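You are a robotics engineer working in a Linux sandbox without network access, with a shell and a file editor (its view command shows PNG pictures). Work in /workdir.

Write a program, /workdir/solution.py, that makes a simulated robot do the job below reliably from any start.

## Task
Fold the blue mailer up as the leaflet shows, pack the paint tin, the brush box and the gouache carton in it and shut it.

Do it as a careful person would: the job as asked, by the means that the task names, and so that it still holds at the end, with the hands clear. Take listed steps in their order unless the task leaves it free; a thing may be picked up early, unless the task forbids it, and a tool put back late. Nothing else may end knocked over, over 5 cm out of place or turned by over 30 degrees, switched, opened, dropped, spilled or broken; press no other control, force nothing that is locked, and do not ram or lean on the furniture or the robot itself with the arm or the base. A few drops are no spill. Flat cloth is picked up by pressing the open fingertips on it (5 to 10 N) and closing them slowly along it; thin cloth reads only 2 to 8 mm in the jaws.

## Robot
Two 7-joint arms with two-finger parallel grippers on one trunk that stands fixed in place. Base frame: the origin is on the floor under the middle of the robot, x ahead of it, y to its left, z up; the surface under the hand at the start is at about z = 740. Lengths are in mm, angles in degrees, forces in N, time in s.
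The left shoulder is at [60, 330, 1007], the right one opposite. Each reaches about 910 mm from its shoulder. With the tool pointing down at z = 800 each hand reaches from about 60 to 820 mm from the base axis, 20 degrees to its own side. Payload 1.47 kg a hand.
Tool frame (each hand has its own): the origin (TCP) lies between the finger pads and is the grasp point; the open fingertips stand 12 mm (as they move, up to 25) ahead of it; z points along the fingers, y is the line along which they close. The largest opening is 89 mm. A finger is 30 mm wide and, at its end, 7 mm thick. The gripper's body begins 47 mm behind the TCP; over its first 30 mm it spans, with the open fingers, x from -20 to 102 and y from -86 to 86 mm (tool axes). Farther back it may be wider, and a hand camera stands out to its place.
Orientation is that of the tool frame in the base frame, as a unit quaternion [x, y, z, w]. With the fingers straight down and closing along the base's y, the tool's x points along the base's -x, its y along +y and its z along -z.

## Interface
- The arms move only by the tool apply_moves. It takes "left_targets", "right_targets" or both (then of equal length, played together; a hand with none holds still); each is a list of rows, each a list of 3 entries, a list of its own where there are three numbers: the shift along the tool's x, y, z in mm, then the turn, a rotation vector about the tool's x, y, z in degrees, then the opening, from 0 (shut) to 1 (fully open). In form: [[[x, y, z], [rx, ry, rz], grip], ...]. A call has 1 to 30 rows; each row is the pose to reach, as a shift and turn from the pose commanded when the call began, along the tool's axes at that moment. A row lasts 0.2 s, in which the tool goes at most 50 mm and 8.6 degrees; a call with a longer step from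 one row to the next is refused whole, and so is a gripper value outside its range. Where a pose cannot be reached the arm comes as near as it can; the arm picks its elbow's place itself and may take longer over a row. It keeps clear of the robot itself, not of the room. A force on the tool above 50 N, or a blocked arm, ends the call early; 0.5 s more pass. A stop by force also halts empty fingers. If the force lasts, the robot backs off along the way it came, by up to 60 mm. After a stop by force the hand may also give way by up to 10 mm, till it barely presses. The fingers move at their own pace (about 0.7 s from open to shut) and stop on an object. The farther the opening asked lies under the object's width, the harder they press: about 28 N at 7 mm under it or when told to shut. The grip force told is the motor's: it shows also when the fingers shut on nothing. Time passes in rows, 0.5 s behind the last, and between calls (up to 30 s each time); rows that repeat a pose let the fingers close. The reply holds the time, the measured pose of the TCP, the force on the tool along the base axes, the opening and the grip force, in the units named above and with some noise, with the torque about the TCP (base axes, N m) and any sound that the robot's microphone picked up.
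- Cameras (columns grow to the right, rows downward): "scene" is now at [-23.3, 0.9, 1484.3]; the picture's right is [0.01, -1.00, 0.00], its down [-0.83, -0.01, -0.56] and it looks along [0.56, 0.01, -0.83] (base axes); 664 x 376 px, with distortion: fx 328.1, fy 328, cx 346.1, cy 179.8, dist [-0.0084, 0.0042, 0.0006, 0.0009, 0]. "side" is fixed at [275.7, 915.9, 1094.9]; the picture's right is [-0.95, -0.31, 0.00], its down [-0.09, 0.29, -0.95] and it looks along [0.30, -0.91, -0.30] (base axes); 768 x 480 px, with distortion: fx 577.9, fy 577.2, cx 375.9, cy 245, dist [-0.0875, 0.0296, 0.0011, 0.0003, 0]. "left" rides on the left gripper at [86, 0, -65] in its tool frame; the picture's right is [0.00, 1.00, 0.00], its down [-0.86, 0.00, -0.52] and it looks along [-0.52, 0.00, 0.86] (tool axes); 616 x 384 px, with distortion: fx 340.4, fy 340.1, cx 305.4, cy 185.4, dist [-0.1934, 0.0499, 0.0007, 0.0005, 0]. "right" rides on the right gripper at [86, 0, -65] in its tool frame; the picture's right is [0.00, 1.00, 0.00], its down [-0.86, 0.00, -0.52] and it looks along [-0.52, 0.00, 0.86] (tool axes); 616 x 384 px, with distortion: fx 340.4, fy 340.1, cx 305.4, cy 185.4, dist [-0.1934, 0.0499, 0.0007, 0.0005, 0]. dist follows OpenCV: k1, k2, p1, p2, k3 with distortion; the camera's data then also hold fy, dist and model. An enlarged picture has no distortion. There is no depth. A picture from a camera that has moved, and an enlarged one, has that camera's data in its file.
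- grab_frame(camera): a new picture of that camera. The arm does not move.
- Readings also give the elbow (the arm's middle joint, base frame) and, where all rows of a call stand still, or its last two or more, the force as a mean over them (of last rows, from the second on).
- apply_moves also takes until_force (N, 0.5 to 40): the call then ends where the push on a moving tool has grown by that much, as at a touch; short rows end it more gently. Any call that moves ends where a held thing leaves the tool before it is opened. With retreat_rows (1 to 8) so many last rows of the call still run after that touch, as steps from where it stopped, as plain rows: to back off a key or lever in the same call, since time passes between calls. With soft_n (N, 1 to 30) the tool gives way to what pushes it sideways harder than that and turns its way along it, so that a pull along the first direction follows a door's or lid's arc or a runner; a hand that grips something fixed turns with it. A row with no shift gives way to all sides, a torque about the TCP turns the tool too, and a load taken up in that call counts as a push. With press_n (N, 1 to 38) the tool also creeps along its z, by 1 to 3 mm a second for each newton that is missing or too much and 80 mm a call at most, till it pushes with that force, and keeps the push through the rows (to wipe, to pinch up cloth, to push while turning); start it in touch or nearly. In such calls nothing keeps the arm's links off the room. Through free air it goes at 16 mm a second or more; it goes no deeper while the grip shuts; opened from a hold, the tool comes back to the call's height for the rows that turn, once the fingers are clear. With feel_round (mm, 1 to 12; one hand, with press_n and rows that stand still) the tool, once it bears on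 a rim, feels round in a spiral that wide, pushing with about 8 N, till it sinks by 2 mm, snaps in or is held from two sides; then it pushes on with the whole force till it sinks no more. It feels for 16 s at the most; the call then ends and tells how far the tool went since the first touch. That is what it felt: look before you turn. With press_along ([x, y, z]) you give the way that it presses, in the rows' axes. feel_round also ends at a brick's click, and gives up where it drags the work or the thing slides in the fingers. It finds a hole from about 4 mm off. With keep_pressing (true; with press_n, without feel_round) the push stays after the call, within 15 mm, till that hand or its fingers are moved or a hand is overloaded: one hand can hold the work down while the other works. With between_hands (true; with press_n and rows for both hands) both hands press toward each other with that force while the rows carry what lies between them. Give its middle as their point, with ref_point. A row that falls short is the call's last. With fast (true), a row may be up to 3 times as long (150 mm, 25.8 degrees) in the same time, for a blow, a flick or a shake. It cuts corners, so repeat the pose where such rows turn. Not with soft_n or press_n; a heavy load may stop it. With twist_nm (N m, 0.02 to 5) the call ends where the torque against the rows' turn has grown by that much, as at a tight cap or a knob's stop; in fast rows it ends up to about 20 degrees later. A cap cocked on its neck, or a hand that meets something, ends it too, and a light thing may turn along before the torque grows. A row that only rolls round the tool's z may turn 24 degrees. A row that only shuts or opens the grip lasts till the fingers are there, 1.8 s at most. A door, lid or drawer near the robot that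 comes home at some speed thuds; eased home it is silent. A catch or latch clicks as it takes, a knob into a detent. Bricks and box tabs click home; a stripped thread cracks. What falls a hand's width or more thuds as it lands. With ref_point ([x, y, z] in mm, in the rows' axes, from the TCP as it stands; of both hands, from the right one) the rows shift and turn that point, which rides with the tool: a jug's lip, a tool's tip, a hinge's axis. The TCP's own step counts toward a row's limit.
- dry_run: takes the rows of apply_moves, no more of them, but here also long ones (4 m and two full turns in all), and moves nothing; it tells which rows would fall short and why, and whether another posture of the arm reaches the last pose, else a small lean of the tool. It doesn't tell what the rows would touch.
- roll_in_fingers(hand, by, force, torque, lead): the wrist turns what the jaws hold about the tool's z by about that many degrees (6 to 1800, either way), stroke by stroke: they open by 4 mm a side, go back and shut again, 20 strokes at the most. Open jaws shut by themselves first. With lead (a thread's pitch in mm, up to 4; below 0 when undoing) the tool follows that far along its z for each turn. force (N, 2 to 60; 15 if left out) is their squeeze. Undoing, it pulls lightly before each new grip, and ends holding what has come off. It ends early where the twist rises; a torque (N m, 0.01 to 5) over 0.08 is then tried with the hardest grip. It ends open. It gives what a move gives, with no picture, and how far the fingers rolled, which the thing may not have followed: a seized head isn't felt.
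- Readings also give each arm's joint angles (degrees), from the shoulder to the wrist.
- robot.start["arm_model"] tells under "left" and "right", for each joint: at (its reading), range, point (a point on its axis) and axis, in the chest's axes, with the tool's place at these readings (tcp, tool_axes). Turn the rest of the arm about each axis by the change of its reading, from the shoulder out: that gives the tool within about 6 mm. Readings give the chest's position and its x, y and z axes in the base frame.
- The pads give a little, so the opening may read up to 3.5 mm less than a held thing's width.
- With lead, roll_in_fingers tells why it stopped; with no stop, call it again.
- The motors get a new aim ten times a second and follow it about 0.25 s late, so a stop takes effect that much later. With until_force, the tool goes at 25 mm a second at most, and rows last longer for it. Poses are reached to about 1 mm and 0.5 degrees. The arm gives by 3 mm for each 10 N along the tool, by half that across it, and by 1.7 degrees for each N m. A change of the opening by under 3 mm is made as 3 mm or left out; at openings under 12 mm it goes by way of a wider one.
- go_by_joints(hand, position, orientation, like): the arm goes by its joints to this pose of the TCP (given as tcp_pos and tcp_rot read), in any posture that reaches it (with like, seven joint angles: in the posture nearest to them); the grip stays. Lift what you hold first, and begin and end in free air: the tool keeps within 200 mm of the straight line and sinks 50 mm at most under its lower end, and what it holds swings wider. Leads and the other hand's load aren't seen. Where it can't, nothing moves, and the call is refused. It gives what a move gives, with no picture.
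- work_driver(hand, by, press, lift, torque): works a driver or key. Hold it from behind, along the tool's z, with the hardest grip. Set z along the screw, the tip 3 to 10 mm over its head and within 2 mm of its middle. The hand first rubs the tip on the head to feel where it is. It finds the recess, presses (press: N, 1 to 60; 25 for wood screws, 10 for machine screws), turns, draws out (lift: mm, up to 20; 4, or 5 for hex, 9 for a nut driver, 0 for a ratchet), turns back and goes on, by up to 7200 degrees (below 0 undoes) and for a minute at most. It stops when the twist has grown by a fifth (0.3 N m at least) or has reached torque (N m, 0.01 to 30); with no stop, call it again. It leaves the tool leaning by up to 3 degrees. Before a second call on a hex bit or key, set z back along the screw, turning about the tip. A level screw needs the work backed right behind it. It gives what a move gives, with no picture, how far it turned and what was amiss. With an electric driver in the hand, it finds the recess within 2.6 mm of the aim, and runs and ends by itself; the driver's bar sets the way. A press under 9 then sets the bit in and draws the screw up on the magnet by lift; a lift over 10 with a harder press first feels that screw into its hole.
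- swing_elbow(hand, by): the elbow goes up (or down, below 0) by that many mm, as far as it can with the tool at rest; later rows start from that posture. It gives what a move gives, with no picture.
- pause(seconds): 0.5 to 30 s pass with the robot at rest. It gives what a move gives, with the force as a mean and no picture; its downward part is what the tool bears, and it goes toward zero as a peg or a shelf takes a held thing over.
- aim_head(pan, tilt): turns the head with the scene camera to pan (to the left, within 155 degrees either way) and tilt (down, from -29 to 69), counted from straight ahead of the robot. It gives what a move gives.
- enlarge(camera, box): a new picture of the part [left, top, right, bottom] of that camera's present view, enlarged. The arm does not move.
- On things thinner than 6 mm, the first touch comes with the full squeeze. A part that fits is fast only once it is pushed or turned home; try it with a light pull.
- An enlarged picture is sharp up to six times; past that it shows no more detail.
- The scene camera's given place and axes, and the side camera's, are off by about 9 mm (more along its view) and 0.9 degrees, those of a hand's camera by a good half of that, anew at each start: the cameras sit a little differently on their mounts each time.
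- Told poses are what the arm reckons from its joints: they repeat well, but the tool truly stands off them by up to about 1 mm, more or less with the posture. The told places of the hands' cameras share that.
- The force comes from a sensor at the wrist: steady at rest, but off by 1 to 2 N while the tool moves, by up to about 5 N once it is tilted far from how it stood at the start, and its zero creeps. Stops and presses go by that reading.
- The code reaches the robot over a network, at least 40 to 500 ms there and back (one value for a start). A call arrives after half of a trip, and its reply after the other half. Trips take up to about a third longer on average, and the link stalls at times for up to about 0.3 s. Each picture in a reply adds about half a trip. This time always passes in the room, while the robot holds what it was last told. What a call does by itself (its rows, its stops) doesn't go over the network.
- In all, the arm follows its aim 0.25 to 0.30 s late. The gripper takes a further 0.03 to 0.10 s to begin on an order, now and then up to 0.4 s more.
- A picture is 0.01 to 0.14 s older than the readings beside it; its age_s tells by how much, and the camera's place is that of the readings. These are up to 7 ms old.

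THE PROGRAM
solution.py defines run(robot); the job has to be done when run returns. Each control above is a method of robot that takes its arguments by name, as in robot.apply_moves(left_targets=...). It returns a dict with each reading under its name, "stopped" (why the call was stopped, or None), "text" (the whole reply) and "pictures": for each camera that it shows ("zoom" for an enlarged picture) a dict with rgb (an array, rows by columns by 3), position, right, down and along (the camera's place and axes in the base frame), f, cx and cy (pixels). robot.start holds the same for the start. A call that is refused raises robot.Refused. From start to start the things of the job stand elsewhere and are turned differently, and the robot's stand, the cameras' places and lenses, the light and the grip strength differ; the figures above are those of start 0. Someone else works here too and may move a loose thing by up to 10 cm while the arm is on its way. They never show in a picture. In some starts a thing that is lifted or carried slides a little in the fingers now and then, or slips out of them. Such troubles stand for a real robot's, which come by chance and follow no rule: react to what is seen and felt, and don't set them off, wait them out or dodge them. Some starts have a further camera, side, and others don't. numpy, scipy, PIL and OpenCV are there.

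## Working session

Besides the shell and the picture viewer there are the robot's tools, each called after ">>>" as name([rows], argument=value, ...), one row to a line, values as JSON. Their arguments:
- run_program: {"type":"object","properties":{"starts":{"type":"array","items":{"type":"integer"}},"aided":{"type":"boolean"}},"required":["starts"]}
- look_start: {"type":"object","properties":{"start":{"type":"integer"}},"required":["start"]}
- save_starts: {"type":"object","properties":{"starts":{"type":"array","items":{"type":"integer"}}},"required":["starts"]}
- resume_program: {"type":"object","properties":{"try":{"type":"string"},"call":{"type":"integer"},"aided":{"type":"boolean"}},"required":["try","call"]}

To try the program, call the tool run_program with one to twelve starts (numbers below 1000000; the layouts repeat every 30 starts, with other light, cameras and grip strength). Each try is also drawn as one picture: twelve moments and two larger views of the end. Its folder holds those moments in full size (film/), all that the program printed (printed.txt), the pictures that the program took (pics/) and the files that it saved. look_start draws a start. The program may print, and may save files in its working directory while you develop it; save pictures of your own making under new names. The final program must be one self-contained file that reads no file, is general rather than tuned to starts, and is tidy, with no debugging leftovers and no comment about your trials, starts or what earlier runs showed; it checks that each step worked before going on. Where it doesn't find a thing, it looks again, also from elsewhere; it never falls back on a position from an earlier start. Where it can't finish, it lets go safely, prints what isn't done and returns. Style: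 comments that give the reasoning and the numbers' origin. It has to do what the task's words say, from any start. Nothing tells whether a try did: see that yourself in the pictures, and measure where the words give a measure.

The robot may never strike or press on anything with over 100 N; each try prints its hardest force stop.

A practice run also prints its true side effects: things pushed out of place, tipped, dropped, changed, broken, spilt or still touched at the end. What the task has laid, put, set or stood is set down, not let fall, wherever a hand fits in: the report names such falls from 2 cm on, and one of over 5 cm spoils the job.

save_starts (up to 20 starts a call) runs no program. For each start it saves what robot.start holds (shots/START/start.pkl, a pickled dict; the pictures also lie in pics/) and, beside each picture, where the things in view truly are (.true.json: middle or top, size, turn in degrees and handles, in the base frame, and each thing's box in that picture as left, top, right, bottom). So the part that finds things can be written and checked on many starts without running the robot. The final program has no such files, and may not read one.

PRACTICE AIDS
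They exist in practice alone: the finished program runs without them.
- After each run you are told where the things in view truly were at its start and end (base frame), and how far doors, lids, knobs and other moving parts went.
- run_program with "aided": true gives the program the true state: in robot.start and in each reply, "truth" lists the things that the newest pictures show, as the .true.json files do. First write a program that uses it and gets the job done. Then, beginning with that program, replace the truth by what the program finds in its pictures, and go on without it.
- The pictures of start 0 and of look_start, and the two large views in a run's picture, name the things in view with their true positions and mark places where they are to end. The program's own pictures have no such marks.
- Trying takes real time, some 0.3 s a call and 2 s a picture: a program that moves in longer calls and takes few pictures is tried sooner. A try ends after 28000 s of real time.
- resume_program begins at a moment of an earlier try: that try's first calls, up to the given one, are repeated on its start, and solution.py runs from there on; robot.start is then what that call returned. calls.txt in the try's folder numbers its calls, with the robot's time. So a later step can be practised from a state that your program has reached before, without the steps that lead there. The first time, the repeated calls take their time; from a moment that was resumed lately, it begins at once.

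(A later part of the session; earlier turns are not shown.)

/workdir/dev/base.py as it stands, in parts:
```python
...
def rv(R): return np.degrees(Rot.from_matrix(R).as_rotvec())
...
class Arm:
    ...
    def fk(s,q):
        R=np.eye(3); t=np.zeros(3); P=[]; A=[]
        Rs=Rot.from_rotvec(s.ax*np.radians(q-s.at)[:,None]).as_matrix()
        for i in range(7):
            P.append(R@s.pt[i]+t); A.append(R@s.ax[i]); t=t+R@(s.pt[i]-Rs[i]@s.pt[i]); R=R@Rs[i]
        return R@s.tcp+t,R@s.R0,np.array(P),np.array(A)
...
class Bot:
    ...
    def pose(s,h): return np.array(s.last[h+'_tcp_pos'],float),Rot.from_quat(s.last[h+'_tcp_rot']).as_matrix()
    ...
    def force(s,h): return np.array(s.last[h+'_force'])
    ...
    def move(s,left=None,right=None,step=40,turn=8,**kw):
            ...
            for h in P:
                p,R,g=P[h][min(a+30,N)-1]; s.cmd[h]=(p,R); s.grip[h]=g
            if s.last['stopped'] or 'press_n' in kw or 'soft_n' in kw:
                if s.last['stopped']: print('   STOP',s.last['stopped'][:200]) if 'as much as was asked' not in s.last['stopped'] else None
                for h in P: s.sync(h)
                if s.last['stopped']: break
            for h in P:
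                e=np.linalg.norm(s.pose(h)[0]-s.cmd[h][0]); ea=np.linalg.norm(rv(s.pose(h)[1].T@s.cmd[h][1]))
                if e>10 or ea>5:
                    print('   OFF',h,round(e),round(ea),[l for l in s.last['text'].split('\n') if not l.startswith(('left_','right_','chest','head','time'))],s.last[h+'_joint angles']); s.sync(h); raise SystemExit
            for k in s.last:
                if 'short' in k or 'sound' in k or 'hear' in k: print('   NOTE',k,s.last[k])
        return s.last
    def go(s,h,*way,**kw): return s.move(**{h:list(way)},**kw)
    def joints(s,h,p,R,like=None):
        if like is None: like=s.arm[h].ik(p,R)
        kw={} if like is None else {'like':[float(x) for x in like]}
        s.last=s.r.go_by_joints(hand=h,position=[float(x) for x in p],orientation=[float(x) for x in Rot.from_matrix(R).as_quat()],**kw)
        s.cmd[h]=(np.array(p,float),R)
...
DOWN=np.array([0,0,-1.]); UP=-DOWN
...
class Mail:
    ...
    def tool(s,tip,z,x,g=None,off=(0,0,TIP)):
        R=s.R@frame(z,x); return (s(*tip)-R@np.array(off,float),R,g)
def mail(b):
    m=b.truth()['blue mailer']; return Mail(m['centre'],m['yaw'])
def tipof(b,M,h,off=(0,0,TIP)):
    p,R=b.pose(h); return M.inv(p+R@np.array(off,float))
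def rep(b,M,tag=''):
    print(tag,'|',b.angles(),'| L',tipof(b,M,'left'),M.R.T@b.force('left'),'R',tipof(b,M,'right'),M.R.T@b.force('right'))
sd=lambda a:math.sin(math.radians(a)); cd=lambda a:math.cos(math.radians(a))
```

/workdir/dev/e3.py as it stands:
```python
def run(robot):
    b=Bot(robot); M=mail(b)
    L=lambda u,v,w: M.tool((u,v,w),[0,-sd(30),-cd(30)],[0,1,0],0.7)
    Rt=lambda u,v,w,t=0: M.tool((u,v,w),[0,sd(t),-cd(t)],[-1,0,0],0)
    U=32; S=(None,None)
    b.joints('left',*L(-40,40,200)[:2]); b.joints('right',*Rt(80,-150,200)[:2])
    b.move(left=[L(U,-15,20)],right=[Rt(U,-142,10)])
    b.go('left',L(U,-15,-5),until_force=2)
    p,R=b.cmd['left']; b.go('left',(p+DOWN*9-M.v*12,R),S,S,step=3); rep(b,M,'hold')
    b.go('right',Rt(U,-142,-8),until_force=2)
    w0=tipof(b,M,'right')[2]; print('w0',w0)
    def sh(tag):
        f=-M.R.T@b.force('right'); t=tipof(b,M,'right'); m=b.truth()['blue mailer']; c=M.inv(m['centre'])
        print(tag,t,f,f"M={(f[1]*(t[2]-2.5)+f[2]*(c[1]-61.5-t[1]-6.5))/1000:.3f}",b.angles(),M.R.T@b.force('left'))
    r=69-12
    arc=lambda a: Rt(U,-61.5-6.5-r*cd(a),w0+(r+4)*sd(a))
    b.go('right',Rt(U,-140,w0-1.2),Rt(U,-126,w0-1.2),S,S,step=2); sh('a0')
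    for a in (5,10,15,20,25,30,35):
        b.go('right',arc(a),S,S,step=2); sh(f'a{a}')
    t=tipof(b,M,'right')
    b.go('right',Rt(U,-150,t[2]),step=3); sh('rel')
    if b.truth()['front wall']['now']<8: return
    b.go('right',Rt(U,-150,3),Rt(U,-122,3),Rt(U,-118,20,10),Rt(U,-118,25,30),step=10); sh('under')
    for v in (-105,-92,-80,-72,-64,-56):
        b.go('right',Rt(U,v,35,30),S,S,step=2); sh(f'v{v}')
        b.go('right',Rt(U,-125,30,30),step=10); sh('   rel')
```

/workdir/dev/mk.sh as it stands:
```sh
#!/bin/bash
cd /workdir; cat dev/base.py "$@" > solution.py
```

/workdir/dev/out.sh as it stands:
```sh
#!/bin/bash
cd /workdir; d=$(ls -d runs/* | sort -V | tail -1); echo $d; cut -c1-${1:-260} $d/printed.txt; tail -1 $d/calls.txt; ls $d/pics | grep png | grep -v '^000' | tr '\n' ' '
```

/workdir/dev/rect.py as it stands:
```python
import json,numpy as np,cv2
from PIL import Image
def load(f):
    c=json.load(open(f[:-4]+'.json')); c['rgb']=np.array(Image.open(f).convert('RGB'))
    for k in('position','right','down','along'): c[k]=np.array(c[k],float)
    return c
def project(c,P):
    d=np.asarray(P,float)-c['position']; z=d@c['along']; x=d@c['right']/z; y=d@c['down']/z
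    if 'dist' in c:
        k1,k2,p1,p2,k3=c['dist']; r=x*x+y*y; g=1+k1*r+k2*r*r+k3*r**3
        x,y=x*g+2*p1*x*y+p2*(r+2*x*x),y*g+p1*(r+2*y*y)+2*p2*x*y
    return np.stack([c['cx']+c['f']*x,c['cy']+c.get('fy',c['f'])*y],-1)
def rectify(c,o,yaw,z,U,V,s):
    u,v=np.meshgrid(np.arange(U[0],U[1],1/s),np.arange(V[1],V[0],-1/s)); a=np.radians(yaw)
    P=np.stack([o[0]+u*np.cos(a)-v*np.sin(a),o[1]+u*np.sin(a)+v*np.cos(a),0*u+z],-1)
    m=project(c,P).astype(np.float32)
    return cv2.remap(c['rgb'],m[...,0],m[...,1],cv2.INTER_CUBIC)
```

>>> run_program(starts=[2], aided=true)

```text
start 2: the program ran to its end; ended at 14 s after 5 calls; force stops 0; side effects: kit mailer is still touched; picture: runs/017_start2/film.png
truly, at the start (base frame, mm): blue mailer middle [402.0, 117.0, 741.0], turned -103.0 degrees; paint tin middle [336.0, -410.0, 757.0], turned 132.0 degrees; blue mailer inside top [406.0, 116.0, 743.0], turned -103.0 degrees; brush box middle [394.0, -358.0, 757.0], turned 132.0 degrees; gouache carton middle [445.0, -313.0, 757.0], turned 132.0 degrees; blue mailer right outer wall middle [372.0, -18.0, 741.0], turned to 0.0 degrees (shut 90.0, open 0.0); blue mailer front wall middle [308.0, 138.0, 741.0], turned to 0.0 degrees (shut 90.0, open 0.0); blue mailer back wall middle [496.0, 96.0, 741.0], turned to -0.0 degrees (shut 90.0, open 0.0); blue mailer right front ear middle [282.0, 13.0, 741.0], turned to -0.0 degrees (shut 90.0, open 0.0); blue mailer right wall top middle [364.0, -55.0, 741.0], turned to 0.0 degrees (shut 90.0, open 0.0); blue mailer right back ear middle [466.0, -28.0, 741.0], turned to 0.0 degrees (shut 90.0, open 0.0); goods board middle [389.0, -363.0, 744.0], turned 132.0 degrees; blue mailer right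 inner wall middle [355.0, -91.0, 741.0], turned to 0.0 degrees (shut 90.0, open 0.0); blue mailer left outer wall middle [432.0, 252.0, 741.0], turned to 0.0 degrees (shut 90.0, open 0.0); blue mailer left front ear middle [337.0, 262.0, 741.0], turned to -0.0 degrees (shut 90.0, open 0.0); blue mailer left back ear middle [522.0, 221.0, 741.0], turned to 0.0 degrees (shut 90.0, open 0.0)
truly, at the end (base frame, mm): blue mailer middle [400.0, 117.0, 741.0], turned -103.0 degrees; paint tin middle [336.0, -410.0, 757.0], turned 132.0 degrees; blue mailer inside top [404.0, 116.0, 743.0], turned -103.0 degrees; brush box middle [394.0, -358.0, 757.0], turned 132.0 degrees; gouache carton middle [445.0, -313.0, 757.0], turned 132.0 degrees; blue mailer front wall middle [306.0, 138.0, 742.0], turned to 0.1 degrees (shut 90.0, open 0.0); blue mailer right outer wall middle [370.0, -18.0, 742.0], turned to 0.1 degrees (shut 90.0, open 0.0); blue mailer back wall middle [494.0, 96.0, 741.0], turned to 0.0 degrees (shut 90.0, open 0.0); blue mailer right front ear middle [280.0, 13.0, 742.0], turned to 0.0 degrees (shut 90.0, open 0.0); blue mailer right back ear middle [464.0, -28.0, 742.0], turned to 0.0 degrees (shut 90.0, open 0.0); blue mailer right wall top middle [361.0, -54.0, 742.0], turned to -0.0 degrees (shut 90.0, open 0.0); blue mailer left front ear middle [335.0, 262.0, 742.0], turned to 0.0 degrees (shut 90.0, open 0.0); blue mailer left outer wall middle [430.0, 252.0, 742.0], turned to 0.0 degrees (shut 90.0, open 0.0); blue mailer right inner wall middle [353.0, -91.0, 742.0], turned to -0.0 degrees (shut 90.0, open 0.0); blue mailer left back ear middle [520.0, 221.0, 742.0], turned to 0.0 degrees (shut 90.0, open 0.0); blue mailer lid middle [586.0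, 76.0, 742.0], turned to -0.0 degrees (shut 90.0, open 0.0)
truly, parts that move: blue mailer right outer wall turns from 90 (shut) to 0 (open) degrees: 0 at the start, 0 to 0.1 on the way, 0.1 at the end; blue mailer front wall turns from 90 (shut) to 0 (open) degrees: 0 at the start, 0 to 0.1 on the way, 0.1 at the end; blue mailer back wall turns from 90 (shut) to 0 (open) degrees: -0 at the start, -0 to -0 on the way, 0 at the end; blue mailer right front ear turns from 90 (shut) to 0 (open) degrees: -0 at the start, -0 to -0 on the way, 0 at the end; blue mailer right wall top turns from 90 (shut) to 0 (open) degrees: 0 at the start, 0 to 0 on the way, -0 at the end; blue mailer right back ear turns from 90 (shut) to 0 (open) degrees: 0 at the start, 0 to 0 on the way, 0 at the end; blue mailer right inner wall turns from 90 (shut) to 0 (open) degrees: 0 at the start, 0 to 0 on the way, -0 at the end; blue mailer left outer wall turns from 90 (shut) to 0 (open) degrees: 0 at the start, 0 to 0 on the way, 0 at the end
   OFF left 11 1 ["left joints allow a turn about the tool's z of: [240.0, -180.0]"] [28.4, 27.5, 3.7, 115.0, 8.2, 65.3, 14.0]
```

```bash
cd /workdir; dev/out.sh 200 | head -14
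```

```text
runs/017_start2
   OFF left 11 1 ["left joints allow a turn about the tool's z of: [240.0, -180.0]"] [28.4, 27.5, 3.7, 115.0, 8.2, 65.3, 14.0]
5 14.1 s apply_moves
```

```bash
cd /workdir; sed -i "s/if e>10 or ea>5:/if e>30 or ea>8 or (h+' hand out of reach') in s.last['text']:/" dev/base.py; dev/mk.sh dev/e3.py
```

```text
(no output)
```

>>> run_program(starts=[2], aided=true)

```text
start 2: the program ran to its end; ended at 37 s after 15 calls; force stops 0; side effects: kit mailer is still touched; picture: runs/018_start2/film.png
truly, at the start (base frame, mm): blue mailer middle [402.0, 117.0, 741.0], turned -103.0 degrees; paint tin middle [336.0, -410.0, 757.0], turned 132.0 degrees; blue mailer inside top [406.0, 116.0, 743.0], turned -103.0 degrees; brush box middle [394.0, -358.0, 757.0], turned 132.0 degrees; gouache carton middle [445.0, -313.0, 757.0], turned 132.0 degrees; blue mailer right outer wall middle [372.0, -18.0, 741.0], turned to 0.0 degrees (shut 90.0, open 0.0); blue mailer front wall middle [308.0, 138.0, 741.0], turned to 0.0 degrees (shut 90.0, open 0.0); blue mailer back wall middle [496.0, 96.0, 741.0], turned to -0.0 degrees (shut 90.0, open 0.0); blue mailer right front ear middle [282.0, 13.0, 741.0], turned to -0.0 degrees (shut 90.0, open 0.0); blue mailer right wall top middle [364.0, -55.0, 741.0], turned to 0.0 degrees (shut 90.0, open 0.0); blue mailer right back ear middle [466.0, -28.0, 741.0], turned to 0.0 degrees (shut 90.0, open 0.0); goods board middle [389.0, -363.0, 744.0], turned 132.0 degrees; blue mailer right inner wall middle [355.0, -91.0, 741.0], turned to 0.0 degrees (shut 90.0, open 0.0); blue mailer left outer wall middle [432.0, 252.0, 741.0], turned to 0.0 degrees (shut 90.0, open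 0.0); blue mailer left front ear middle [337.0, 262.0, 741.0], turned to -0.0 degrees (shut 90.0, open 0.0); blue mailer left back ear middle [522.0, 221.0, 741.0], turned to 0.0 degrees (shut 90.0, open 0.0)
truly, at the end (base frame, mm): blue mailer middle [412.0, 114.0, 741.0], turned -102.0 degrees; paint tin middle [336.0, -410.0, 757.0], turned 132.0 degrees; blue mailer inside top [415.0, 113.0, 743.0], turned -102.0 degrees; brush box middle [394.0, -358.0, 757.0], turned 132.0 degrees; gouache carton middle [445.0, -313.0, 757.0], turned 132.0 degrees; blue mailer front wall middle [318.0, 135.0, 742.0], turned to 0.4 degrees (shut 90.0, open 0.0); blue mailer right outer wall middle [382.0, -21.0, 741.0], turned to 0.0 degrees (shut 90.0, open 0.0); blue mailer back wall middle [506.0, 94.0, 741.0], turned to -0.0 degrees (shut 90.0, open 0.0); blue mailer right front ear middle [292.0, 10.0, 742.0], turned to 0.0 degrees (shut 90.0, open 0.0); blue mailer right wall top middle [374.0, -58.0, 742.0], turned to -0.0 degrees (shut 90.0, open 0.0); blue mailer right back ear middle [477.0, -31.0, 742.0], turned to 0.0 degrees (shut 90.0, open 0.0); blue mailer left outer wall middle [441.0, 249.0, 741.0], turned to 0.0 degrees (shut 90.0, open 0.0); blue mailer left front ear middle [346.0, 259.0, 742.0], turned to 0.0 degrees (shut 90.0, open 0.0); blue mailer right inner wall middle [366.0, -94.0, 742.0], turned to -0.0 degrees (shut 90.0, open 0.0); blue mailer left back ear middle [531.0, 219.0, 742.0], turned to 0.0 degrees (shut 90.0, open 0.0); blue mailer left wall top middle [449.0, 286.0, 742.0], turned to -0.0 degrees (shut 90.0, open 0.0)
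truly, parts that move: blue mailer right outer wall turns from 90 (shut) to 0 (open) degrees: 0 at the start, 0 to 0.1 on the way, 0 at the end; blue mailer front wall turns from 90 (shut) to 0 (open) degrees: 0 at the start, 0 to 0.4 on the way, 0.4 at the end; blue mailer back wall turns from 90 (shut) to 0 (open) degrees: -0 at the start, -0 to -0 on the way, -0 at the end; blue mailer right front ear turns from 90 (shut) to 0 (open) degrees: -0 at the start, -0 to -0 on the way, 0 at the end; blue mailer right wall top turns from 90 (shut) to 0 (open) degrees: 0 at the start, 0 to 0 on the way, -0 at the end; blue mailer right back ear turns from 90 (shut) to 0 (open) degrees: 0 at the start, 0 to 0 on the way, 0 at the end; blue mailer right inner wall turns from 90 (shut) to 0 (open) degrees: 0 at the start, 0 to 0 on the way, -0 at the end; blue mailer left outer wall turns from 90 (shut) to 0 (open) degrees: 0 at the start, 0 to 0 on the way, 0 at the end
hold |  | [400, 117, 741] -103 t0 | L [ 32.3 -19.2   6. ] [-0.8  5.4 13.1] R [  32.3 -142.1    9.9] [ 0.2  0.  -0.1]
w0 0.9000480166137095
a0 [  31.8 -128.4    0.7] [ 0.4  4.9 -2.8] M=-0.201  | [410, 115, 741] -103 t0 [-0.3  1.   3.8]
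a5 [  32.4 -124.9    6.3] [ 0.1 -0.3  0.2] M=0.012  | [412, 114, 741] -102 t0 [-0.2  1.1  4.2]
a10 [  32.2 -124.2   11.7] [-0.2  0.5  0.2] M=0.018  | [412, 114, 741] -102 t0 [-0.5  0.8  3.9]
a15 [  32.1 -122.7   16.9] [-0.1 -0.2  0.2] M=0.010  | [412, 114, 741] -102 t0 [-0.5  1.   4. ]
a20 [  32.2 -121.2   21.9] [-0.4 -0.2  0.1] M=0.003  | [412, 114, 741] -102 t0 [-0.2  1.1  4.2]
a25 [  32.4 -119.1   27. ] [-0.3 -0.1  0. ] M=-0.002  | [412, 114, 741] -102 t0 [-0.6  0.8  3.9]
a30 [  32.5 -117.2   31.6] [0.  0.  0.3] M=0.018  | [412, 114, 741] -102 t0 [-0.3  1.   4.1]
a35 [  31.9 -114.5   35.9] [-0.  -0.3  0.1] M=-0.005  | [412, 114, 741] -102 t0 [-0.5  1.   4.1]
rel [  32.2 -149.8   35.4] [-0.3 -0.5  0. ] M=-0.016  | [412, 114, 741] -102 t0 [-0.3  1.2  4. ]
```

```bash
cd /workdir; dev/out.sh 200 | head -14
```

```text
runs/018_start2
hold |  | [400, 117, 741] -103 t0 | L [ 32.3 -19.2   6. ] [-0.8  5.4 13.1] R [  32.3 -142.1    9.9] [ 0.2  0.  -0.1]
w0 0.9000480166137095
a0 [  31.8 -128.4    0.7] [ 0.4  4.9 -2.8] M=-0.201  | [410, 115, 741] -103 t0 [-0.3  1.   3.8]
a5 [  32.4 -124.9    6.3] [ 0.1 -0.3  0.2] M=0.012  | [412, 114, 741] -102 t0 [-0.2  1.1  4.2]
a10 [  32.2 -124.2   11.7] [-0.2  0.5  0.2] M=0.018  | [412, 114, 741] -102 t0 [-0.5  0.8  3.9]
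a15 [  32.1 -122.7   16.9] [-0.1 -0.2  0.2] M=0.010  | [412, 114, 741] -102 t0 [-0.5  1.   4. ]
a20 [  32.2 -121.2   21.9] [-0.4 -0.2  0.1] M=0.003  | [412, 114, 741] -102 t0 [-0.2  1.1  4.2]
a25 [  32.4 -119.1   27. ] [-0.3 -0.1  0. ] M=-0.002  | [412, 114, 741] -102 t0 [-0.6  0.8  3.9]
a30 [  32.5 -117.2   31.6] [0.  0.  0.3] M=0.018  | [412, 114, 741] -102 t0 [-0.3  1.   4.1]
a35 [  31.9 -114.5   35.9] [-0.  -0.3  0.1] M=-0.005  | [412, 114, 741] -102 t0 [-0.5  1.   4.1]
rel [  32.2 -149.8   35.4] [-0.3 -0.5  0. ] M=-0.016  | [412, 114, 741] -102 t0 [-0.3  1.2  4. ]
15 36.8 s apply_moves
```

```bash
cd /workdir; python3 - <<'E'
s=open('dev/e3.py').read()
s=s.replace("""    p,R=b.cmd['left']; b.go('left',(p+DOWN*9-M.v*12,R),S,S,step=3); rep(b,M,'hold')
""","")
s=s.replace("""print('w0',w0)
""","""print('w0',w0)
    p,R=b.cmd['left']; b.go('left',(p+DOWN*12-M.v*12,R),S,S,step=3); rep(b,M,'hold')
""")
open('dev/e3.py','w').write(s)
E
dev/mk.sh dev/e3.py
```

```text
(no output)
```

>>> run_program(starts=[2], aided=true)

```text
start 2: the program ran to its end; ended at 92 s after 30 calls; force stops 0; side effects: kit mailer is still touched; picture: runs/019_start2/film.png
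truly, at the start (base frame, mm): blue mailer middle [402.0, 117.0, 741.0], turned -103.0 degrees; paint tin middle [336.0, -410.0, 757.0], turned 132.0 degrees; blue mailer inside top [406.0, 116.0, 743.0], turned -103.0 degrees; brush box middle [394.0, -358.0, 757.0], turned 132.0 degrees; gouache carton middle [445.0, -313.0, 757.0], turned 132.0 degrees; blue mailer right outer wall middle [372.0, -18.0, 741.0], turned to 0.0 degrees (shut 90.0, open 0.0); blue mailer front wall middle [308.0, 138.0, 741.0], turned to 0.0 degrees (shut 90.0, open 0.0); blue mailer back wall middle [496.0, 96.0, 741.0], turned to -0.0 degrees (shut 90.0, open 0.0); blue mailer right front ear middle [282.0, 13.0, 741.0], turned to -0.0 degrees (shut 90.0, open 0.0); blue mailer right wall top middle [364.0, -55.0, 741.0], turned to 0.0 degrees (shut 90.0, open 0.0); blue mailer right back ear middle [466.0, -28.0, 741.0], turned to 0.0 degrees (shut 90.0, open 0.0); goods board middle [389.0, -363.0, 744.0], turned 132.0 degrees; blue mailer right inner wall middle [355.0, -91.0, 741.0], turned to 0.0 degrees (shut 90.0, open 0.0); blue mailer left outer wall middle [432.0, 252.0, 741.0], turned to 0.0 degrees (shut 90.0, open 0.0); blue mailer left front ear middle [337.0, 262.0, 741.0], turned to -0.0 degrees (shut 90.0, open 0.0); blue mailer left back ear middle [522.0, 221.0, 741.0], turned to 0.0 degrees (shut 90.0, open 0.0)
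truly, at the end (base frame, mm): blue mailer middle [413.0, 115.0, 741.0], turned -102.0 degrees; paint tin middle [336.0, -410.0, 757.0], turned 132.0 degrees; blue mailer inside top [417.0, 114.0, 743.0], turned -102.0 degrees; brush box middle [394.0, -358.0, 757.0], turned 132.0 degrees; gouache carton middle [445.0, -313.0, 757.0], turned 132.0 degrees; blue mailer front wall middle [320.0, 135.0, 749.0], turned to 12.1 degrees (shut 90.0, open 0.0); blue mailer right outer wall middle [384.0, -20.0, 742.0], turned to 0.2 degrees (shut 90.0, open 0.0); blue mailer right front ear middle [295.0, 10.0, 748.0], turned to 0.0 degrees (shut 90.0, open 0.0); blue mailer back wall middle [507.0, 95.0, 742.0], turned to 0.0 degrees (shut 90.0, open 0.0); blue mailer right wall top middle [376.0, -57.0, 742.0], turned to -0.1 degrees (shut 90.0, open 0.0); blue mailer right back ear middle [479.0, -30.0, 742.0], turned to 0.0 degrees (shut 90.0, open 0.0); blue mailer left front ear middle [348.0, 259.0, 748.0], turned to -0.0 degrees (shut 90.0, open 0.0); blue mailer left outer wall middle [442.0, 250.0, 742.0], turned to 0.1 degrees (shut 90.0, open 0.0); blue mailer right inner wall middle [369.0, -94.0, 742.0], turned to -0.1 degrees (shut 90.0, open 0.0); blue mailer left back ear middle [533.0, 220.0, 742.0], turned to 0.3 degrees (shut 90.0, open 0.0); blue mailer left wall top middle [450.0, 287.0, 742.0], turned to -0.0 degrees (shut 90.0, open 0.0)
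truly, parts that move: blue mailer right outer wall turns from 90 (shut) to 0 (open) degrees: 0 at the start, 0 to 0.2 on the way, 0.2 at the end; blue mailer front wall turns from 90 (shut) to 0 (open) degrees: 0 at the start, 0 to 30.9 on the way, 12.1 at the end; blue mailer back wall turns from 90 (shut) to 0 (open) degrees: -0 at the start, -0 to -0 on the way, 0 at the end; blue mailer right front ear turns from 90 (shut) to 0 (open) degrees: -0 at the start, -0 to -0 on the way, 0 at the end; blue mailer right wall top turns from 90 (shut) to 0 (open) degrees: 0 at the start, -0.1 to 0 on the way, -0.1 at the end; blue mailer right back ear turns from 90 (shut) to 0 (open) degrees: 0 at the start, 0 to 0 on the way, 0 at the end; blue mailer right inner wall turns from 90 (shut) to 0 (open) degrees: 0 at the start, -0.1 to 0 on the way, -0.1 at the end; blue mailer left outer wall turns from 90 (shut) to 0 (open) degrees: 0 at the start, 0 to 0.1 on the way, 0.1 at the end
w0 0.8000480012480011
hold |  | [401, 117, 741] -103 t0 | L [ 32.7 -16.9   5.4] [-0.9  6.9 18.4] R [  31.7 -142.2    0.8] [0.1 0.3 0.3]
a0 [  32.4 -136.4    0.7] [-2.5 14.  -5.2] M=-0.376  | [401, 117, 741] -103 t0 [-1.2  7.2 17.6]
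a5 [  32.2 -135.8    4.8] [-0.2 14.8  0.3] M=0.054 FW=3 | [401, 117, 741] -103 t0 [-1.   7.3 17.8]
a10 [  32.3 -135.4    9.7] [ 0.6 14.5  0.4] M=0.131 FW=8 | [401, 117, 741] -103 t0 [-1.3  7.3 17.5]
a15 [  32.6 -134.5   14.7] [ 0.4 14.7  0.7] M=0.225 FW=12 | [401, 117, 741] -103 t0 [-1.3  7.5 17.7]
a20 [  32.4 -132.9   20.2] [-0.1 14.8  0.4] M=0.288 FW=16 | [401, 117, 741] -103 t0 [-1.   7.6 17.5]
a25 [  32.5 -131.1   25.2] [-0.8 14.9 -1.8] M=0.227 FW=21 | [401, 117, 741] -103 t0 [-1.1  7.4 17.6]
a30 [  32.5 -128.5   31.2] [-1.5 15.1 -2.7] M=0.274 FW=26 | [401, 117, 741] -103 t0 [-1.1  7.6 17.3]
a35 [  32.4 -125.8   35.9] [-2.3 14.5 -4.1] M=0.253 FW=31 | [401, 117, 741] -103 t0 [-1.2  7.8 17.4]
rel [  32.6 -150.4   35.6] [-0.2 -0.  -0.3] M=-0.026 FW=11 | [401, 117, 741] -103 t0 [-1.4  7.3 17.6]
under [  32.3 -118.    25.6] [-0.2  0.1  0.1] M=0.007 FW=12 | [414, 115, 741] -102 t0 [-1.6  2.5 19.5]
v-105 [  32.5 -105.2   35.4] [-0.1  0.1 -0.2] M=-0.007 FW=12 | [414, 115, 741] -102 t0 [-1.8  2.7 18.7]
   rel [  33.  -124.9   30. ] [-0.2 -0.  -0.2] M=-0.015 FW=12 | [414, 115, 741] -102 t0 [-1.8  2.5 19. ]
v-92 [ 32.7 -92.1  34.8] [-0.2 -0.1  0. ] M=-0.005 FW=12 | [414, 115, 741] -102 t0 [-1.8  2.6 18.9]
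   rel [  32.8 -125.2   30.3] [ 0.2 -0.3 -0.1] M=-0.014 FW=12 | [414, 115, 741] -102 t0 [-1.6  2.6 18.8]
v-80 [ 32.7 -80.7  35.2] [-0.2  0.1  0. ] M=0.002 FW=12 | [414, 115, 741] -102 t0 [-1.4  2.2 19. ]
   rel [  32.2 -124.9   29.9] [-0.4 -0.4  0. ] M=-0.011 FW=12 | [413, 115, 741] -102 t0 [-1.5  2.4 18.9]
v-72 [ 32.3 -71.8  34.5] [-0.5  0.3 -0.1] M=0.008 FW=12 | [413, 115, 741] -102 t0 [-1.8  2.  18.8]
   rel [  32.4 -124.7   29.9] [-0.3 -0.2 -0.2] M=-0.018 FW=12 | [413, 115, 741] -102 t0 [-1.4  2.2 19.2]
v-64 [ 32.7 -64.5  34.9] [-0.3  0.  -0.1] M=0.000 FW=12 | [413, 115, 741] -102 t0 [-1.5  2.4 18.6]
   rel [  32.5 -125.6   30.5] [-0.2 -0.4  0. ] M=-0.010 FW=12 | [413, 115, 741] -102 t0 [-1.6  2.7 18.2]
v-56 [ 32.6 -55.8  35.2] [-0.4  0.2  0.4] M=0.007 FW=12 | [413, 115, 741] -102 t0 [-1.7  2.3 18.7]
   rel [  32.4 -124.8   30.4] [0.  0.  0.1] M=0.007 FW=12 | [413, 115, 741] -102 t0 [-1.7  2.4 18.7]
```

```bash
cd /workdir; dev/out.sh 200 | head -14
```

```text
runs/019_start2
w0 0.8000480012480011
hold |  | [401, 117, 741] -103 t0 | L [ 32.7 -16.9   5.4] [-0.9  6.9 18.4] R [  31.7 -142.2    0.8] [0.1 0.3 0.3]
a0 [  32.4 -136.4    0.7] [-2.5 14.  -5.2] M=-0.376  | [401, 117, 741] -103 t0 [-1.2  7.2 17.6]
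a5 [  32.2 -135.8    4.8] [-0.2 14.8  0.3] M=0.054 FW=3 | [401, 117, 741] -103 t0 [-1.   7.3 17.8]
a10 [  32.3 -135.4    9.7] [ 0.6 14.5  0.4] M=0.131 FW=8 | [401, 117, 741] -103 t0 [-1.3  7.3 17.5]
a15 [  32.6 -134.5   14.7] [ 0.4 14.7  0.7] M=0.225 FW=12 | [401, 117, 741] -103 t0 [-1.3  7.5 17.7]
a20 [  32.4 -132.9   20.2] [-0.1 14.8  0.4] M=0.288 FW=16 | [401, 117, 741] -103 t0 [-1.   7.6 17.5]
a25 [  32.5 -131.1   25.2] [-0.8 14.9 -1.8] M=0.227 FW=21 | [401, 117, 741] -103 t0 [-1.1  7.4 17.6]
a30 [  32.5 -128.5   31.2] [-1.5 15.1 -2.7] M=0.274 FW=26 | [401, 117, 741] -103 t0 [-1.1  7.6 17.3]
a35 [  32.4 -125.8   35.9] [-2.3 14.5 -4.1] M=0.253 FW=31 | [401, 117, 741] -103 t0 [-1.2  7.8 17.4]
rel [  32.6 -150.4   35.6] [-0.2 -0.  -0.3] M=-0.026 FW=11 | [401, 117, 741] -103 t0 [-1.4  7.3 17.6]
under [  32.3 -118.    25.6] [-0.2  0.1  0.1] M=0.007 FW=12 | [414, 115, 741] -102 t0 [-1.6  2.5 19.5]
v-105 [  32.5 -105.2   35.4] [-0.1  0.1 -0.2] M=-0.007 FW=12 | [414, 115, 741] -102 t0 [-1.8  2.7 18.7]
```

```bash
cd /workdir; python3 - <<'E'
import sys; sys.path.insert(0,'/workdir/dev')
from rect import *
W=np.zeros((5*300,6*340,3),np.uint8)
for s in range(30):
    c=load(f'shots/{s}/pics/000_scene.png')
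    im=rectify(c,(0,0),-90,740,(-800,560),(-50,1150),0.25).copy()
    for x in range(0,1200,200): cv2.line(im,(0,int((1150-x)/4)),(340,int((1150-x)/4)),(255,255,255),1) if x in(200,400,600,800) else None
    for y in (-400,-200,0,200,400): cv2.line(im,(int((800-y)/4),0),(int((800-y)/4),300),(255,255,0) if y==0 else (255,255,255),1)
    cv2.putText(im,str(s),(3,15),0,0.6,(255,0,0),2)
    W[s//6*300:s//6*300+300,s%6*340:s%6*340+340]=im[:300,:340]
Image.fromarray(W).save('view/r.png')
E
```

```text
(no output)
```

View /workdir/view/r.png

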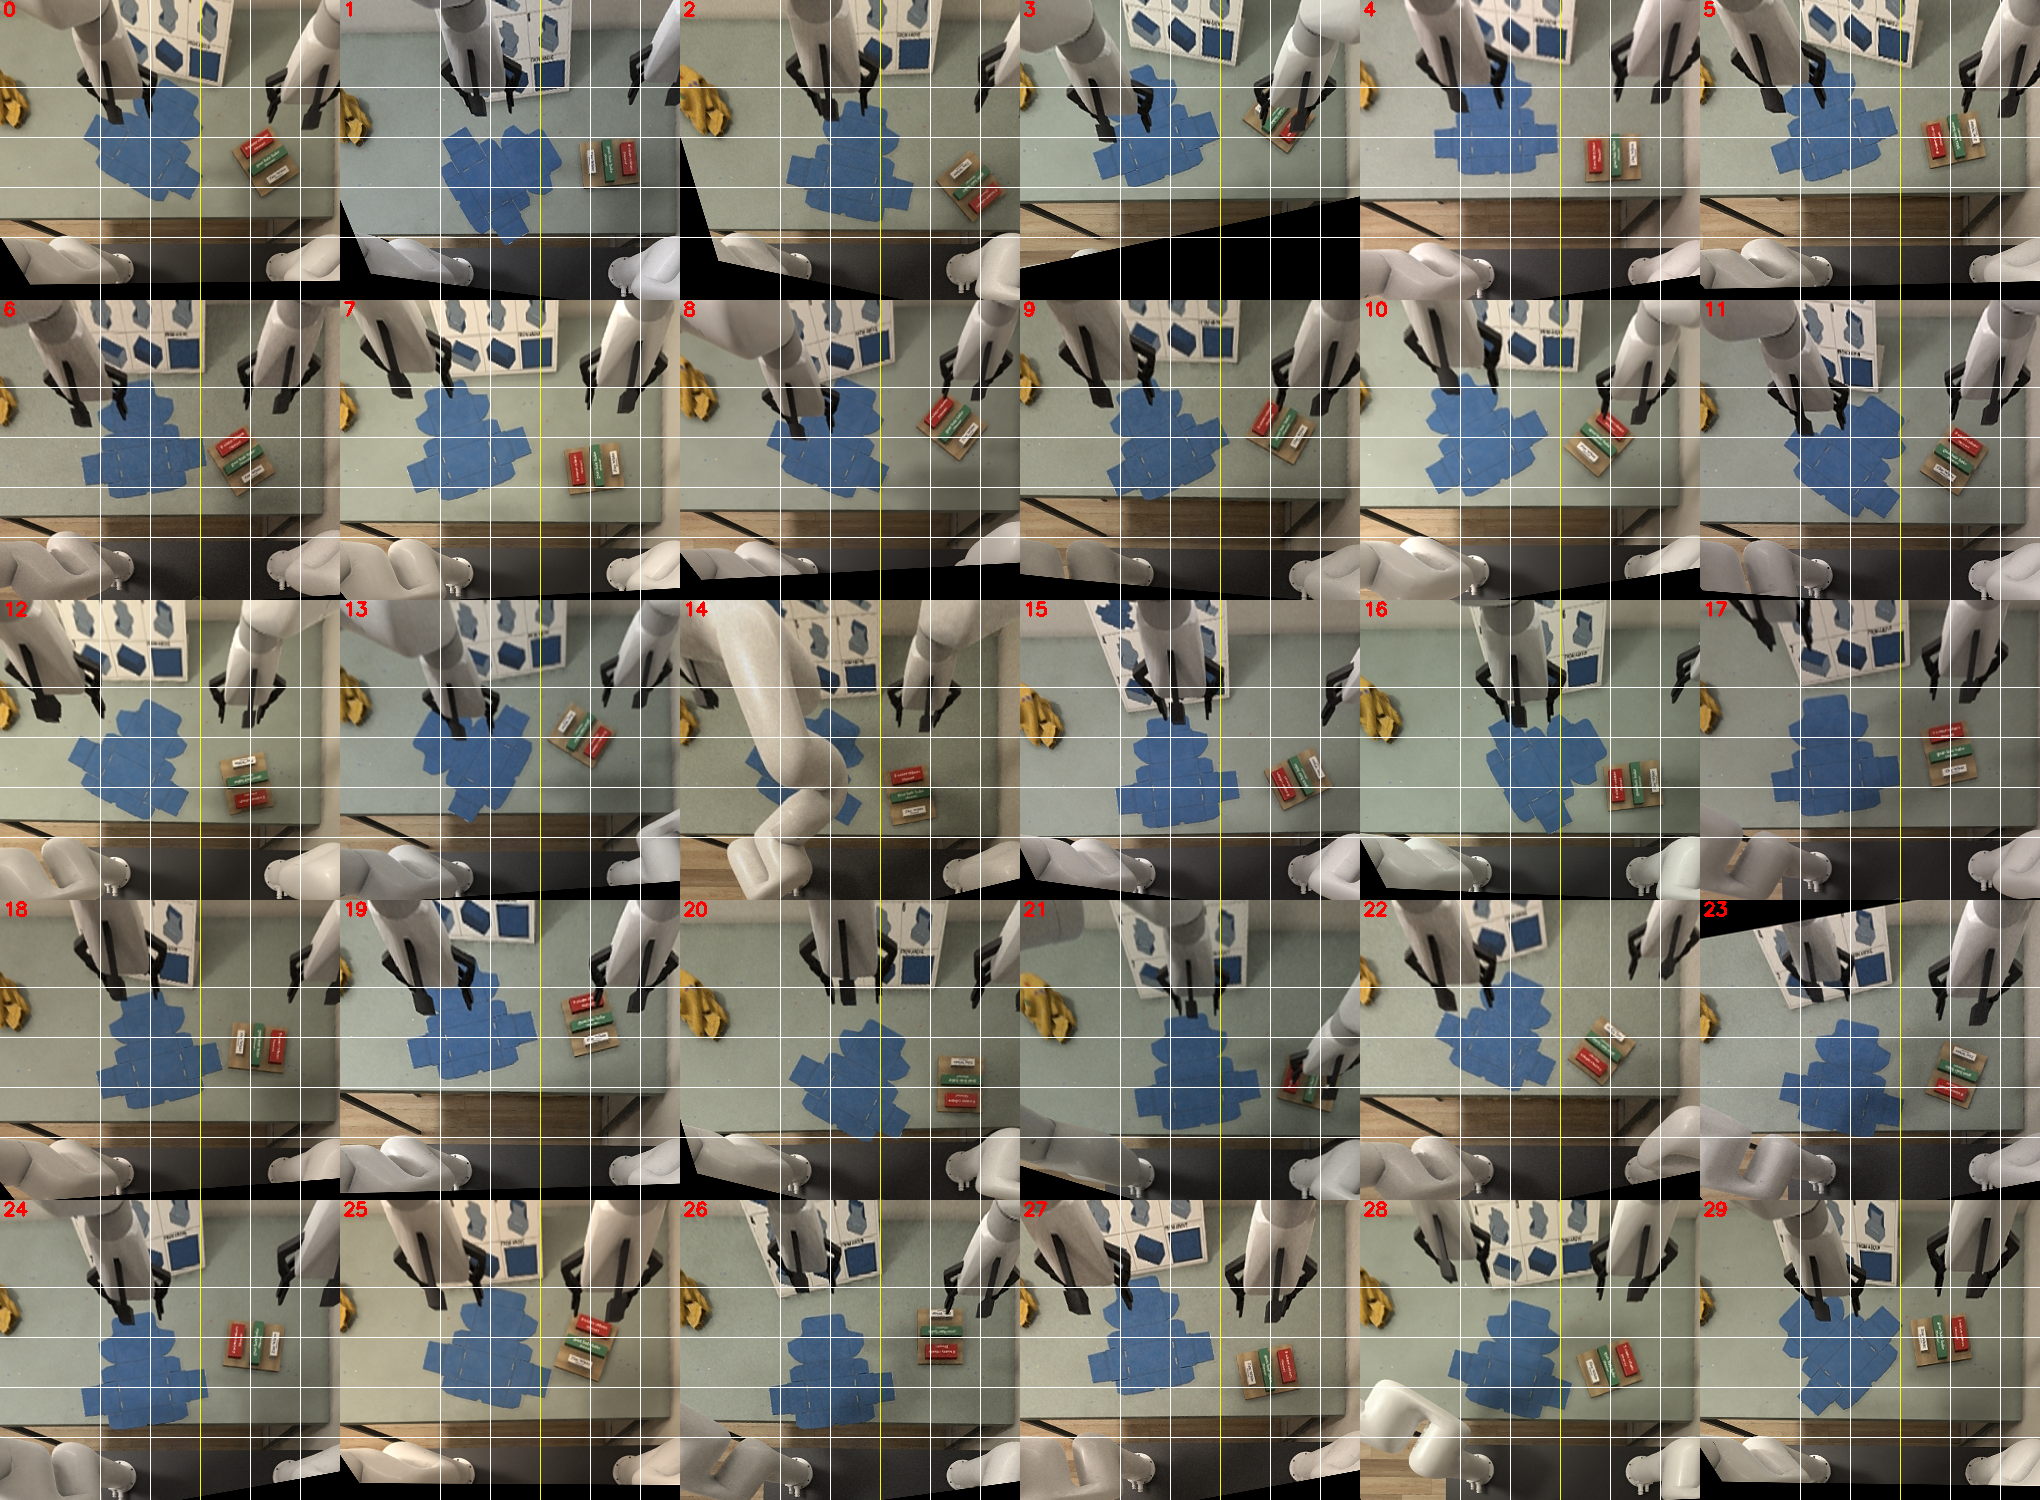

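```bash
cd /workdir; cat > dev/e5.py <<'E'
def run(robot):
    b=Bot(robot); M=mail(b); S=(None,None); log=[]
    W=Mail((0,0),0)
    for h,xy,z,x in (('right',(340,-90),DOWN,[0,1,0]),('right',(720,-60),[sd(25),0,-cd(25)],[1,0,0]),('left',(420,520),[0,-sd(25),-cd(25)],[1,0,0])):
        T=lambda w: W.tool((*xy,w),z,x,0)
        b.joints(h,*T(100)[:2]); b.go(h,T(14)); b.go(h,T(-8),until_force=2); b.go(h,(b.cmd[h][0]+UP*3,None),S); p,R=b.cmd[h]; p=p-UP*3
        for d in ((0,0,-4),(0,0,-9),(4,0,-9),(-5,0,-9),(0,0,-9),(0,5,-9),(0,-5,-9)):
            b.go(h,(p+d,R),S,S,S,step=3); log.append((h,p+d,R,*b.pose(h),b.force(h),b.last[h+'_moment'],b.last[h+'_joint angles']))
        b.go(h,T(150))
    pickle.dump(log,open('comp.pkl','wb'))
    L=lambda M,w: M.tool((0,40,w),DOWN,[0,1,0],0.8,off=(0,0,18))
    b.joints('left',*L(M,100)[:2]); b.go('left',L(M,12),S,S); b.go('left',L(M,-8),until_force=2); w0=tipof(b,M,'left',(0,0,18))[2]; print(w0)
    b.go('left',L(M,w0-5),S,S); rep(b,M)
    for c,yaw in (((470,246),-105),((420,265),-90)):
        N=Mail(c,yaw); b.go('left',L(N,w0-5),S,S,step=12,turn=4); rep(b,N,str((c,yaw)))
    b.go('left',L(N,60)); rep(b,N)
E
dev/mk.sh dev/e5.py
```

```text
(no output)
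```

>>> run_program(starts=[0], aided=true)

```text
start 0: the program ran to its end; ended at 78 s after 43 calls; force stops 0; side effects: none; picture: runs/020_start0/film.png
truly, at the start (base frame, mm): blue mailer middle [510.0, 226.0, 741.0], turned -120.0 degrees; paint tin middle [546.0, -226.0, 757.0], turned -57.0 degrees; blue mailer inside top [514.0, 224.0, 743.0], turned -120.0 degrees; brush box middle [480.0, -268.0, 757.0], turned -57.0 degrees; gouache carton middle [424.0, -304.0, 757.0], turned -57.0 degrees; blue mailer right front ear middle [365.0, 163.0, 741.0], turned to -0.0 degrees (shut 90.0, open 0.0); blue mailer right outer wall middle [441.0, 107.0, 741.0], turned to 0.0 degrees (shut 90.0, open 0.0); blue mailer right wall top middle [422.0, 74.0, 741.0], turned to 0.0 degrees (shut 90.0, open 0.0); blue mailer front wall middle [427.0, 274.0, 741.0], turned to 0.0 degrees (shut 90.0, open 0.0); goods board middle [487.0, -264.0, 744.0], turned -57.0 degrees; blue mailer right inner wall middle [404.0, 42.0, 741.0], turned to 0.0 degrees (shut 90.0, open 0.0); blue mailer right back ear middle [529.0, 69.0, 741.0], turned to 0.0 degrees (shut 90.0, open 0.0); blue mailer back wall middle [594.0, 178.0, 741.0], turned to -0.0 degrees (shut 90.0, open 0.0); blue mailer left front ear middle [492.0, 384.0, 741.0], turned to -0.0 degrees (shut 90.0, open 0.0); blue mailer left outer wall middle [579.0, 346.0, 741.0], turned to 0.0 degrees (shut 90.0, open 0.0); blue mailer right lid wing middle [617.0, 29.0, 741.0], turned to 0.0 degrees (shut 90.0, open 0.0)
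truly, at the end (base frame, mm): blue mailer middle [477.0, 245.0, 741.0], turned -118.0 degrees; paint tin middle [546.0, -226.0, 757.0], turned -57.0 degrees; blue mailer inside top [481.0, 243.0, 743.0], turned -118.0 degrees; brush box middle [480.0, -268.0, 757.0], turned -57.0 degrees; gouache carton middle [424.0, -304.0, 757.0], turned -57.0 degrees; blue mailer front wall middle [393.0, 289.0, 742.0], turned to 0.2 degrees (shut 90.0, open 0.0); blue mailer back wall middle [563.0, 200.0, 741.0], turned to 0.0 degrees (shut 90.0, open 0.0); blue mailer left outer wall middle [541.0, 367.0, 742.0], turned to 0.0 degrees (shut 90.0, open 0.0); blue mailer left front ear middle [452.0, 402.0, 742.0], turned to 0.0 degrees (shut 90.0, open 0.0); blue mailer right outer wall middle [414.0, 122.0, 742.0], turned to 0.0 degrees (shut 90.0, open 0.0); blue mailer right front ear middle [335.0, 175.0, 742.0], turned to 0.0 degrees (shut 90.0, open 0.0); blue mailer left wall top middle [559.0, 401.0, 742.0], turned to 0.0 degrees (shut 90.0, open 0.0); blue mailer left back ear middle [620.0, 314.0, 742.0], turned to 0.2 degrees (shut 90.0, open 0.0); blue mailer right back ear middle [503.0, 88.0, 742.0], turned to 0.0 degrees (shut 90.0, open 0.0); blue mailer right wall top middle [396.0, 89.0, 742.0], turned to -0.0 degrees (shut 90.0, open 0.0); blue mailer left inner wall middle [576.0, 434.0, 742.0], turned to -0.0 degrees (shut 90.0, open 0.0)
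truly, parts that move: blue mailer right front ear turns from 90 (shut) to 0 (open) degrees: -0 at the start, -0 to -0 on the way, 0 at the end; blue mailer right outer wall turns from 90 (shut) to 0 (open) degrees: 0 at the start, 0 to 0.1 on the way, 0 at the end; blue mailer right wall top turns from 90 (shut) to 0 (open) degrees: 0 at the start, 0 to 0 on the way, -0 at the end; blue mailer front wall turns from 90 (shut) to 0 (open) degrees: 0 at the start, 0 to 0.2 on the way, 0.2 at the end; blue mailer right inner wall turns from 90 (shut) to 0 (open) degrees: 0 at the start, 0 to 0 on the way, 0 at the end; blue mailer right back ear turns from 90 (shut) to 0 (open) degrees: 0 at the start, 0 to 0 on the way, 0 at the end; blue mailer back wall turns from 90 (shut) to 0 (open) degrees: -0 at the start, -0 to -0 on the way, 0 at the end; blue mailer left front ear turns from 90 (shut) to 0 (open) degrees: -0 at the start, -0 to -0 on the way, 0 at the end
3.8000719454653336
 |  | [510, 226, 741] -120 t0 | L [-0.6 40.4 -3.1] [ 0.  -2.6  9.7] R [143.6 324.1 149.9] [ 0.5 -0.2 -0.8]
   STOP stopped in row 4 (left hand): the held thing left the tool; the commanded pose is now the measured one
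((470, 246), -105) |  | [499, 234, 741] -119 t0 | L [ 8.9 61.6 -2.1] [0.3 0.2 1.6] R [231.6 319.6 149.6] [ 0.3 -0.5 -0.5]
((420, 265), -90) |  | [478, 244, 741] -118 t0 | L [ 1.1 43.6 -3.1] [1.3 2.8 7.7] R [325.5 299.  149.8] [ 0.1 -0.4 -0.7]
 |  | [477, 245, 741] -118 t0 | L [-0.5 39.6 52.5] [ 0.   0.2 -0.2] R [325.5 299.1 149.7] [ 0.4 -0.4 -0.6]
```

```bash
cd /workdir; d=$(ls -d runs/* | sort -V | tail -1); ls $d; cat > dev/fitk.py <<E
exec(open('dev/base.py').read())
from scipy.optimize import nnls
log=pickle.load(open('$d/comp.pkl','rb'))
A=[];y=[]
for h,pc,Rc,p,R,F,Mo,q in log:
    x,Q,P,Ax=Arm(h).fk(np.array(q)); Jv=np.cross(Ax,x-P); 
    tau=Jv@F/1000+Ax@np.array(Mo)
    A.append(np.vstack([Jv.T*tau,200*Ax.T*tau])); y.append(np.r_[p-pc,200*np.radians(rv(R@Rc.T))])
A=np.array(A);y=np.array(y)
k,_=nnls(A.reshape(-1,7),y.ravel()); np.set_printoptions(precision=5); print(k,1/k)
np.set_printoptions(precision=1)
for a,yy,l in zip(A,y,log): print(l[5],yy[:3],(a@k)[:3],yy[3:],(a@k)[3:])
E
python3 dev/fitk.py
```

```text
calls.txt
comp.pkl
film
film.png
pics
printed.txt
solution.py
[0.00229 0.00218 0.00034 0.      0.00658 0.00561 0.02602] [ 436.51502  457.86804 2948.60566        inf  151.9273   178.40091   38.4348 ]
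[-3.4 -2.5 10.3] [-0.2 -0.1  3.9] [0.5 0.6 1.9] [-0.6 -0.  -0. ] [ 0.4 -0.5  0. ]
[-7.5 -6.6 23.3] [-0.1  0.   8.9] [1.4 1.2 4.4] [-0.8  0.3 -0. ] [ 1.  -1.1 -0.1]
[-14.6  -6.9  26.5] [-3.8  0.   8.9] [-1.1  1.2  3.7] [-0.9  2.   1.4] [0.1 0.1 0.6]
[ 1.4 -6.8 19.6] [4.8 0.  8.9] [4.4 1.1 5.3] [-0.8 -2.   0.3] [ 2.1 -2.7  0.2]
[-7.5 -6.9 23.3] [0.1 0.1 8.9] [1.4 1.1 4.4] [-0.8  0.3  0.3] [ 1.  -1.1 -0. ]
[ -7.  -13.8  25.6] [ 0.4 -4.2  8.7] [ 1.8 -1.2  4. ] [-1.1  0.6 -0.3] [ 0.3 -0.5 -0.4]
[-6.4  5.1 18.3] [0.2 5.6 8.7] [1.4 5.1 5.4] [ 0.  -1.1  0.8] [ 2.5 -2.6  0.5]
[-2.8 -0.3  4.4] [0.3 0.2 3.8] [0.9 1.7 3.9] [ 0.3 -0.4  0.5] [ 0.6 -1.1  0.4]
[-5.4 -1.7 10.7] [0.2 0.2 8.8] [3.  2.3 9.7] [ 0.3 -0.8  0.5] [ 1.4 -2.8  0.5]
[-7.5 -2.1 11.5] [-0.6  0.9  8.8] [2.6 2.7 9.6] [ 0.3 -0.   0.5] [ 1.3 -2.6  0.5]
[4.2 0.  6.6] [4.3 0.9 9. ] [ 4.7  1.  10.2] [ 0.8 -3.7  0.2] [ 2.2 -3.7  0.1]
[-7.1 -2.6 11.1] [-0.3  1.   8.9] [2.7 1.9 9.2] [-0.1 -0.4  0.4] [ 1.1 -2.4  0.4]
[-5.4 -5.6 11.2] [ 1.  -3.1  8.7] [ 4.2 -2.4  9.1] [-0.7 -0.8 -0.6] [ 0.6 -2.3 -0.6]
[-0.1  4.5  7.2] [0.8 6.5 8.7] [ 2.   8.1 10.3] [ 2.2 -2.4  1.3] [ 2.8 -3.7  1.7]
[-3.  -1.5  9.9] [ 0.3 -0.1  3.8] [ 0.5 -0.5  2.9] [-0.4 -0.5 -0.3] [-0.3 -0.5 -0.2]
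[-7.1 -4.2 22.9] [0.3 0.  8.6] [ 1.2 -1.3  6.6] [-1.2 -0.5 -0.3] [-0.8 -1.  -0.2]
[-14.8  -4.4  26.3] [-3.6  0.1  8.6] [-1.3 -1.1  6.4] [-1.6  0.8 -0.2] [-1.5  0.1 -1. ]
[ 0.9 -4.  19.3] [5.2 0.  8.7] [ 3.8 -1.6  6.8] [-0.4 -1.6 -0. ] [-0.1 -2.   0.4]
[-6.8 -4.2 22.8] [0.3 0.  8.6] [ 1.3 -1.4  6.6] [-1.2 -0.5 -0.3] [-0.8 -1.  -0.3]
[ -6.9 -10.7  25.4] [ 0.4 -4.6  8.5] [ 1.9 -6.   7. ] [-3.3 -0.3 -1.2] [-2.8 -0.4 -1.1]
[-6.9  2.8 20.1] [0.4 4.9 8.7] [0.6 3.5 6.2] [ 0.9 -0.5 -0.3] [ 1.4 -1.9 -0.3]/workdir/dev/fitk.py:10: RuntimeWarning: divide by zero encountered in divide
  k,_=nnls(A.reshape(-1,7),y.ravel()); np.set_printoptions(precision=5); print(k,1/k)
```

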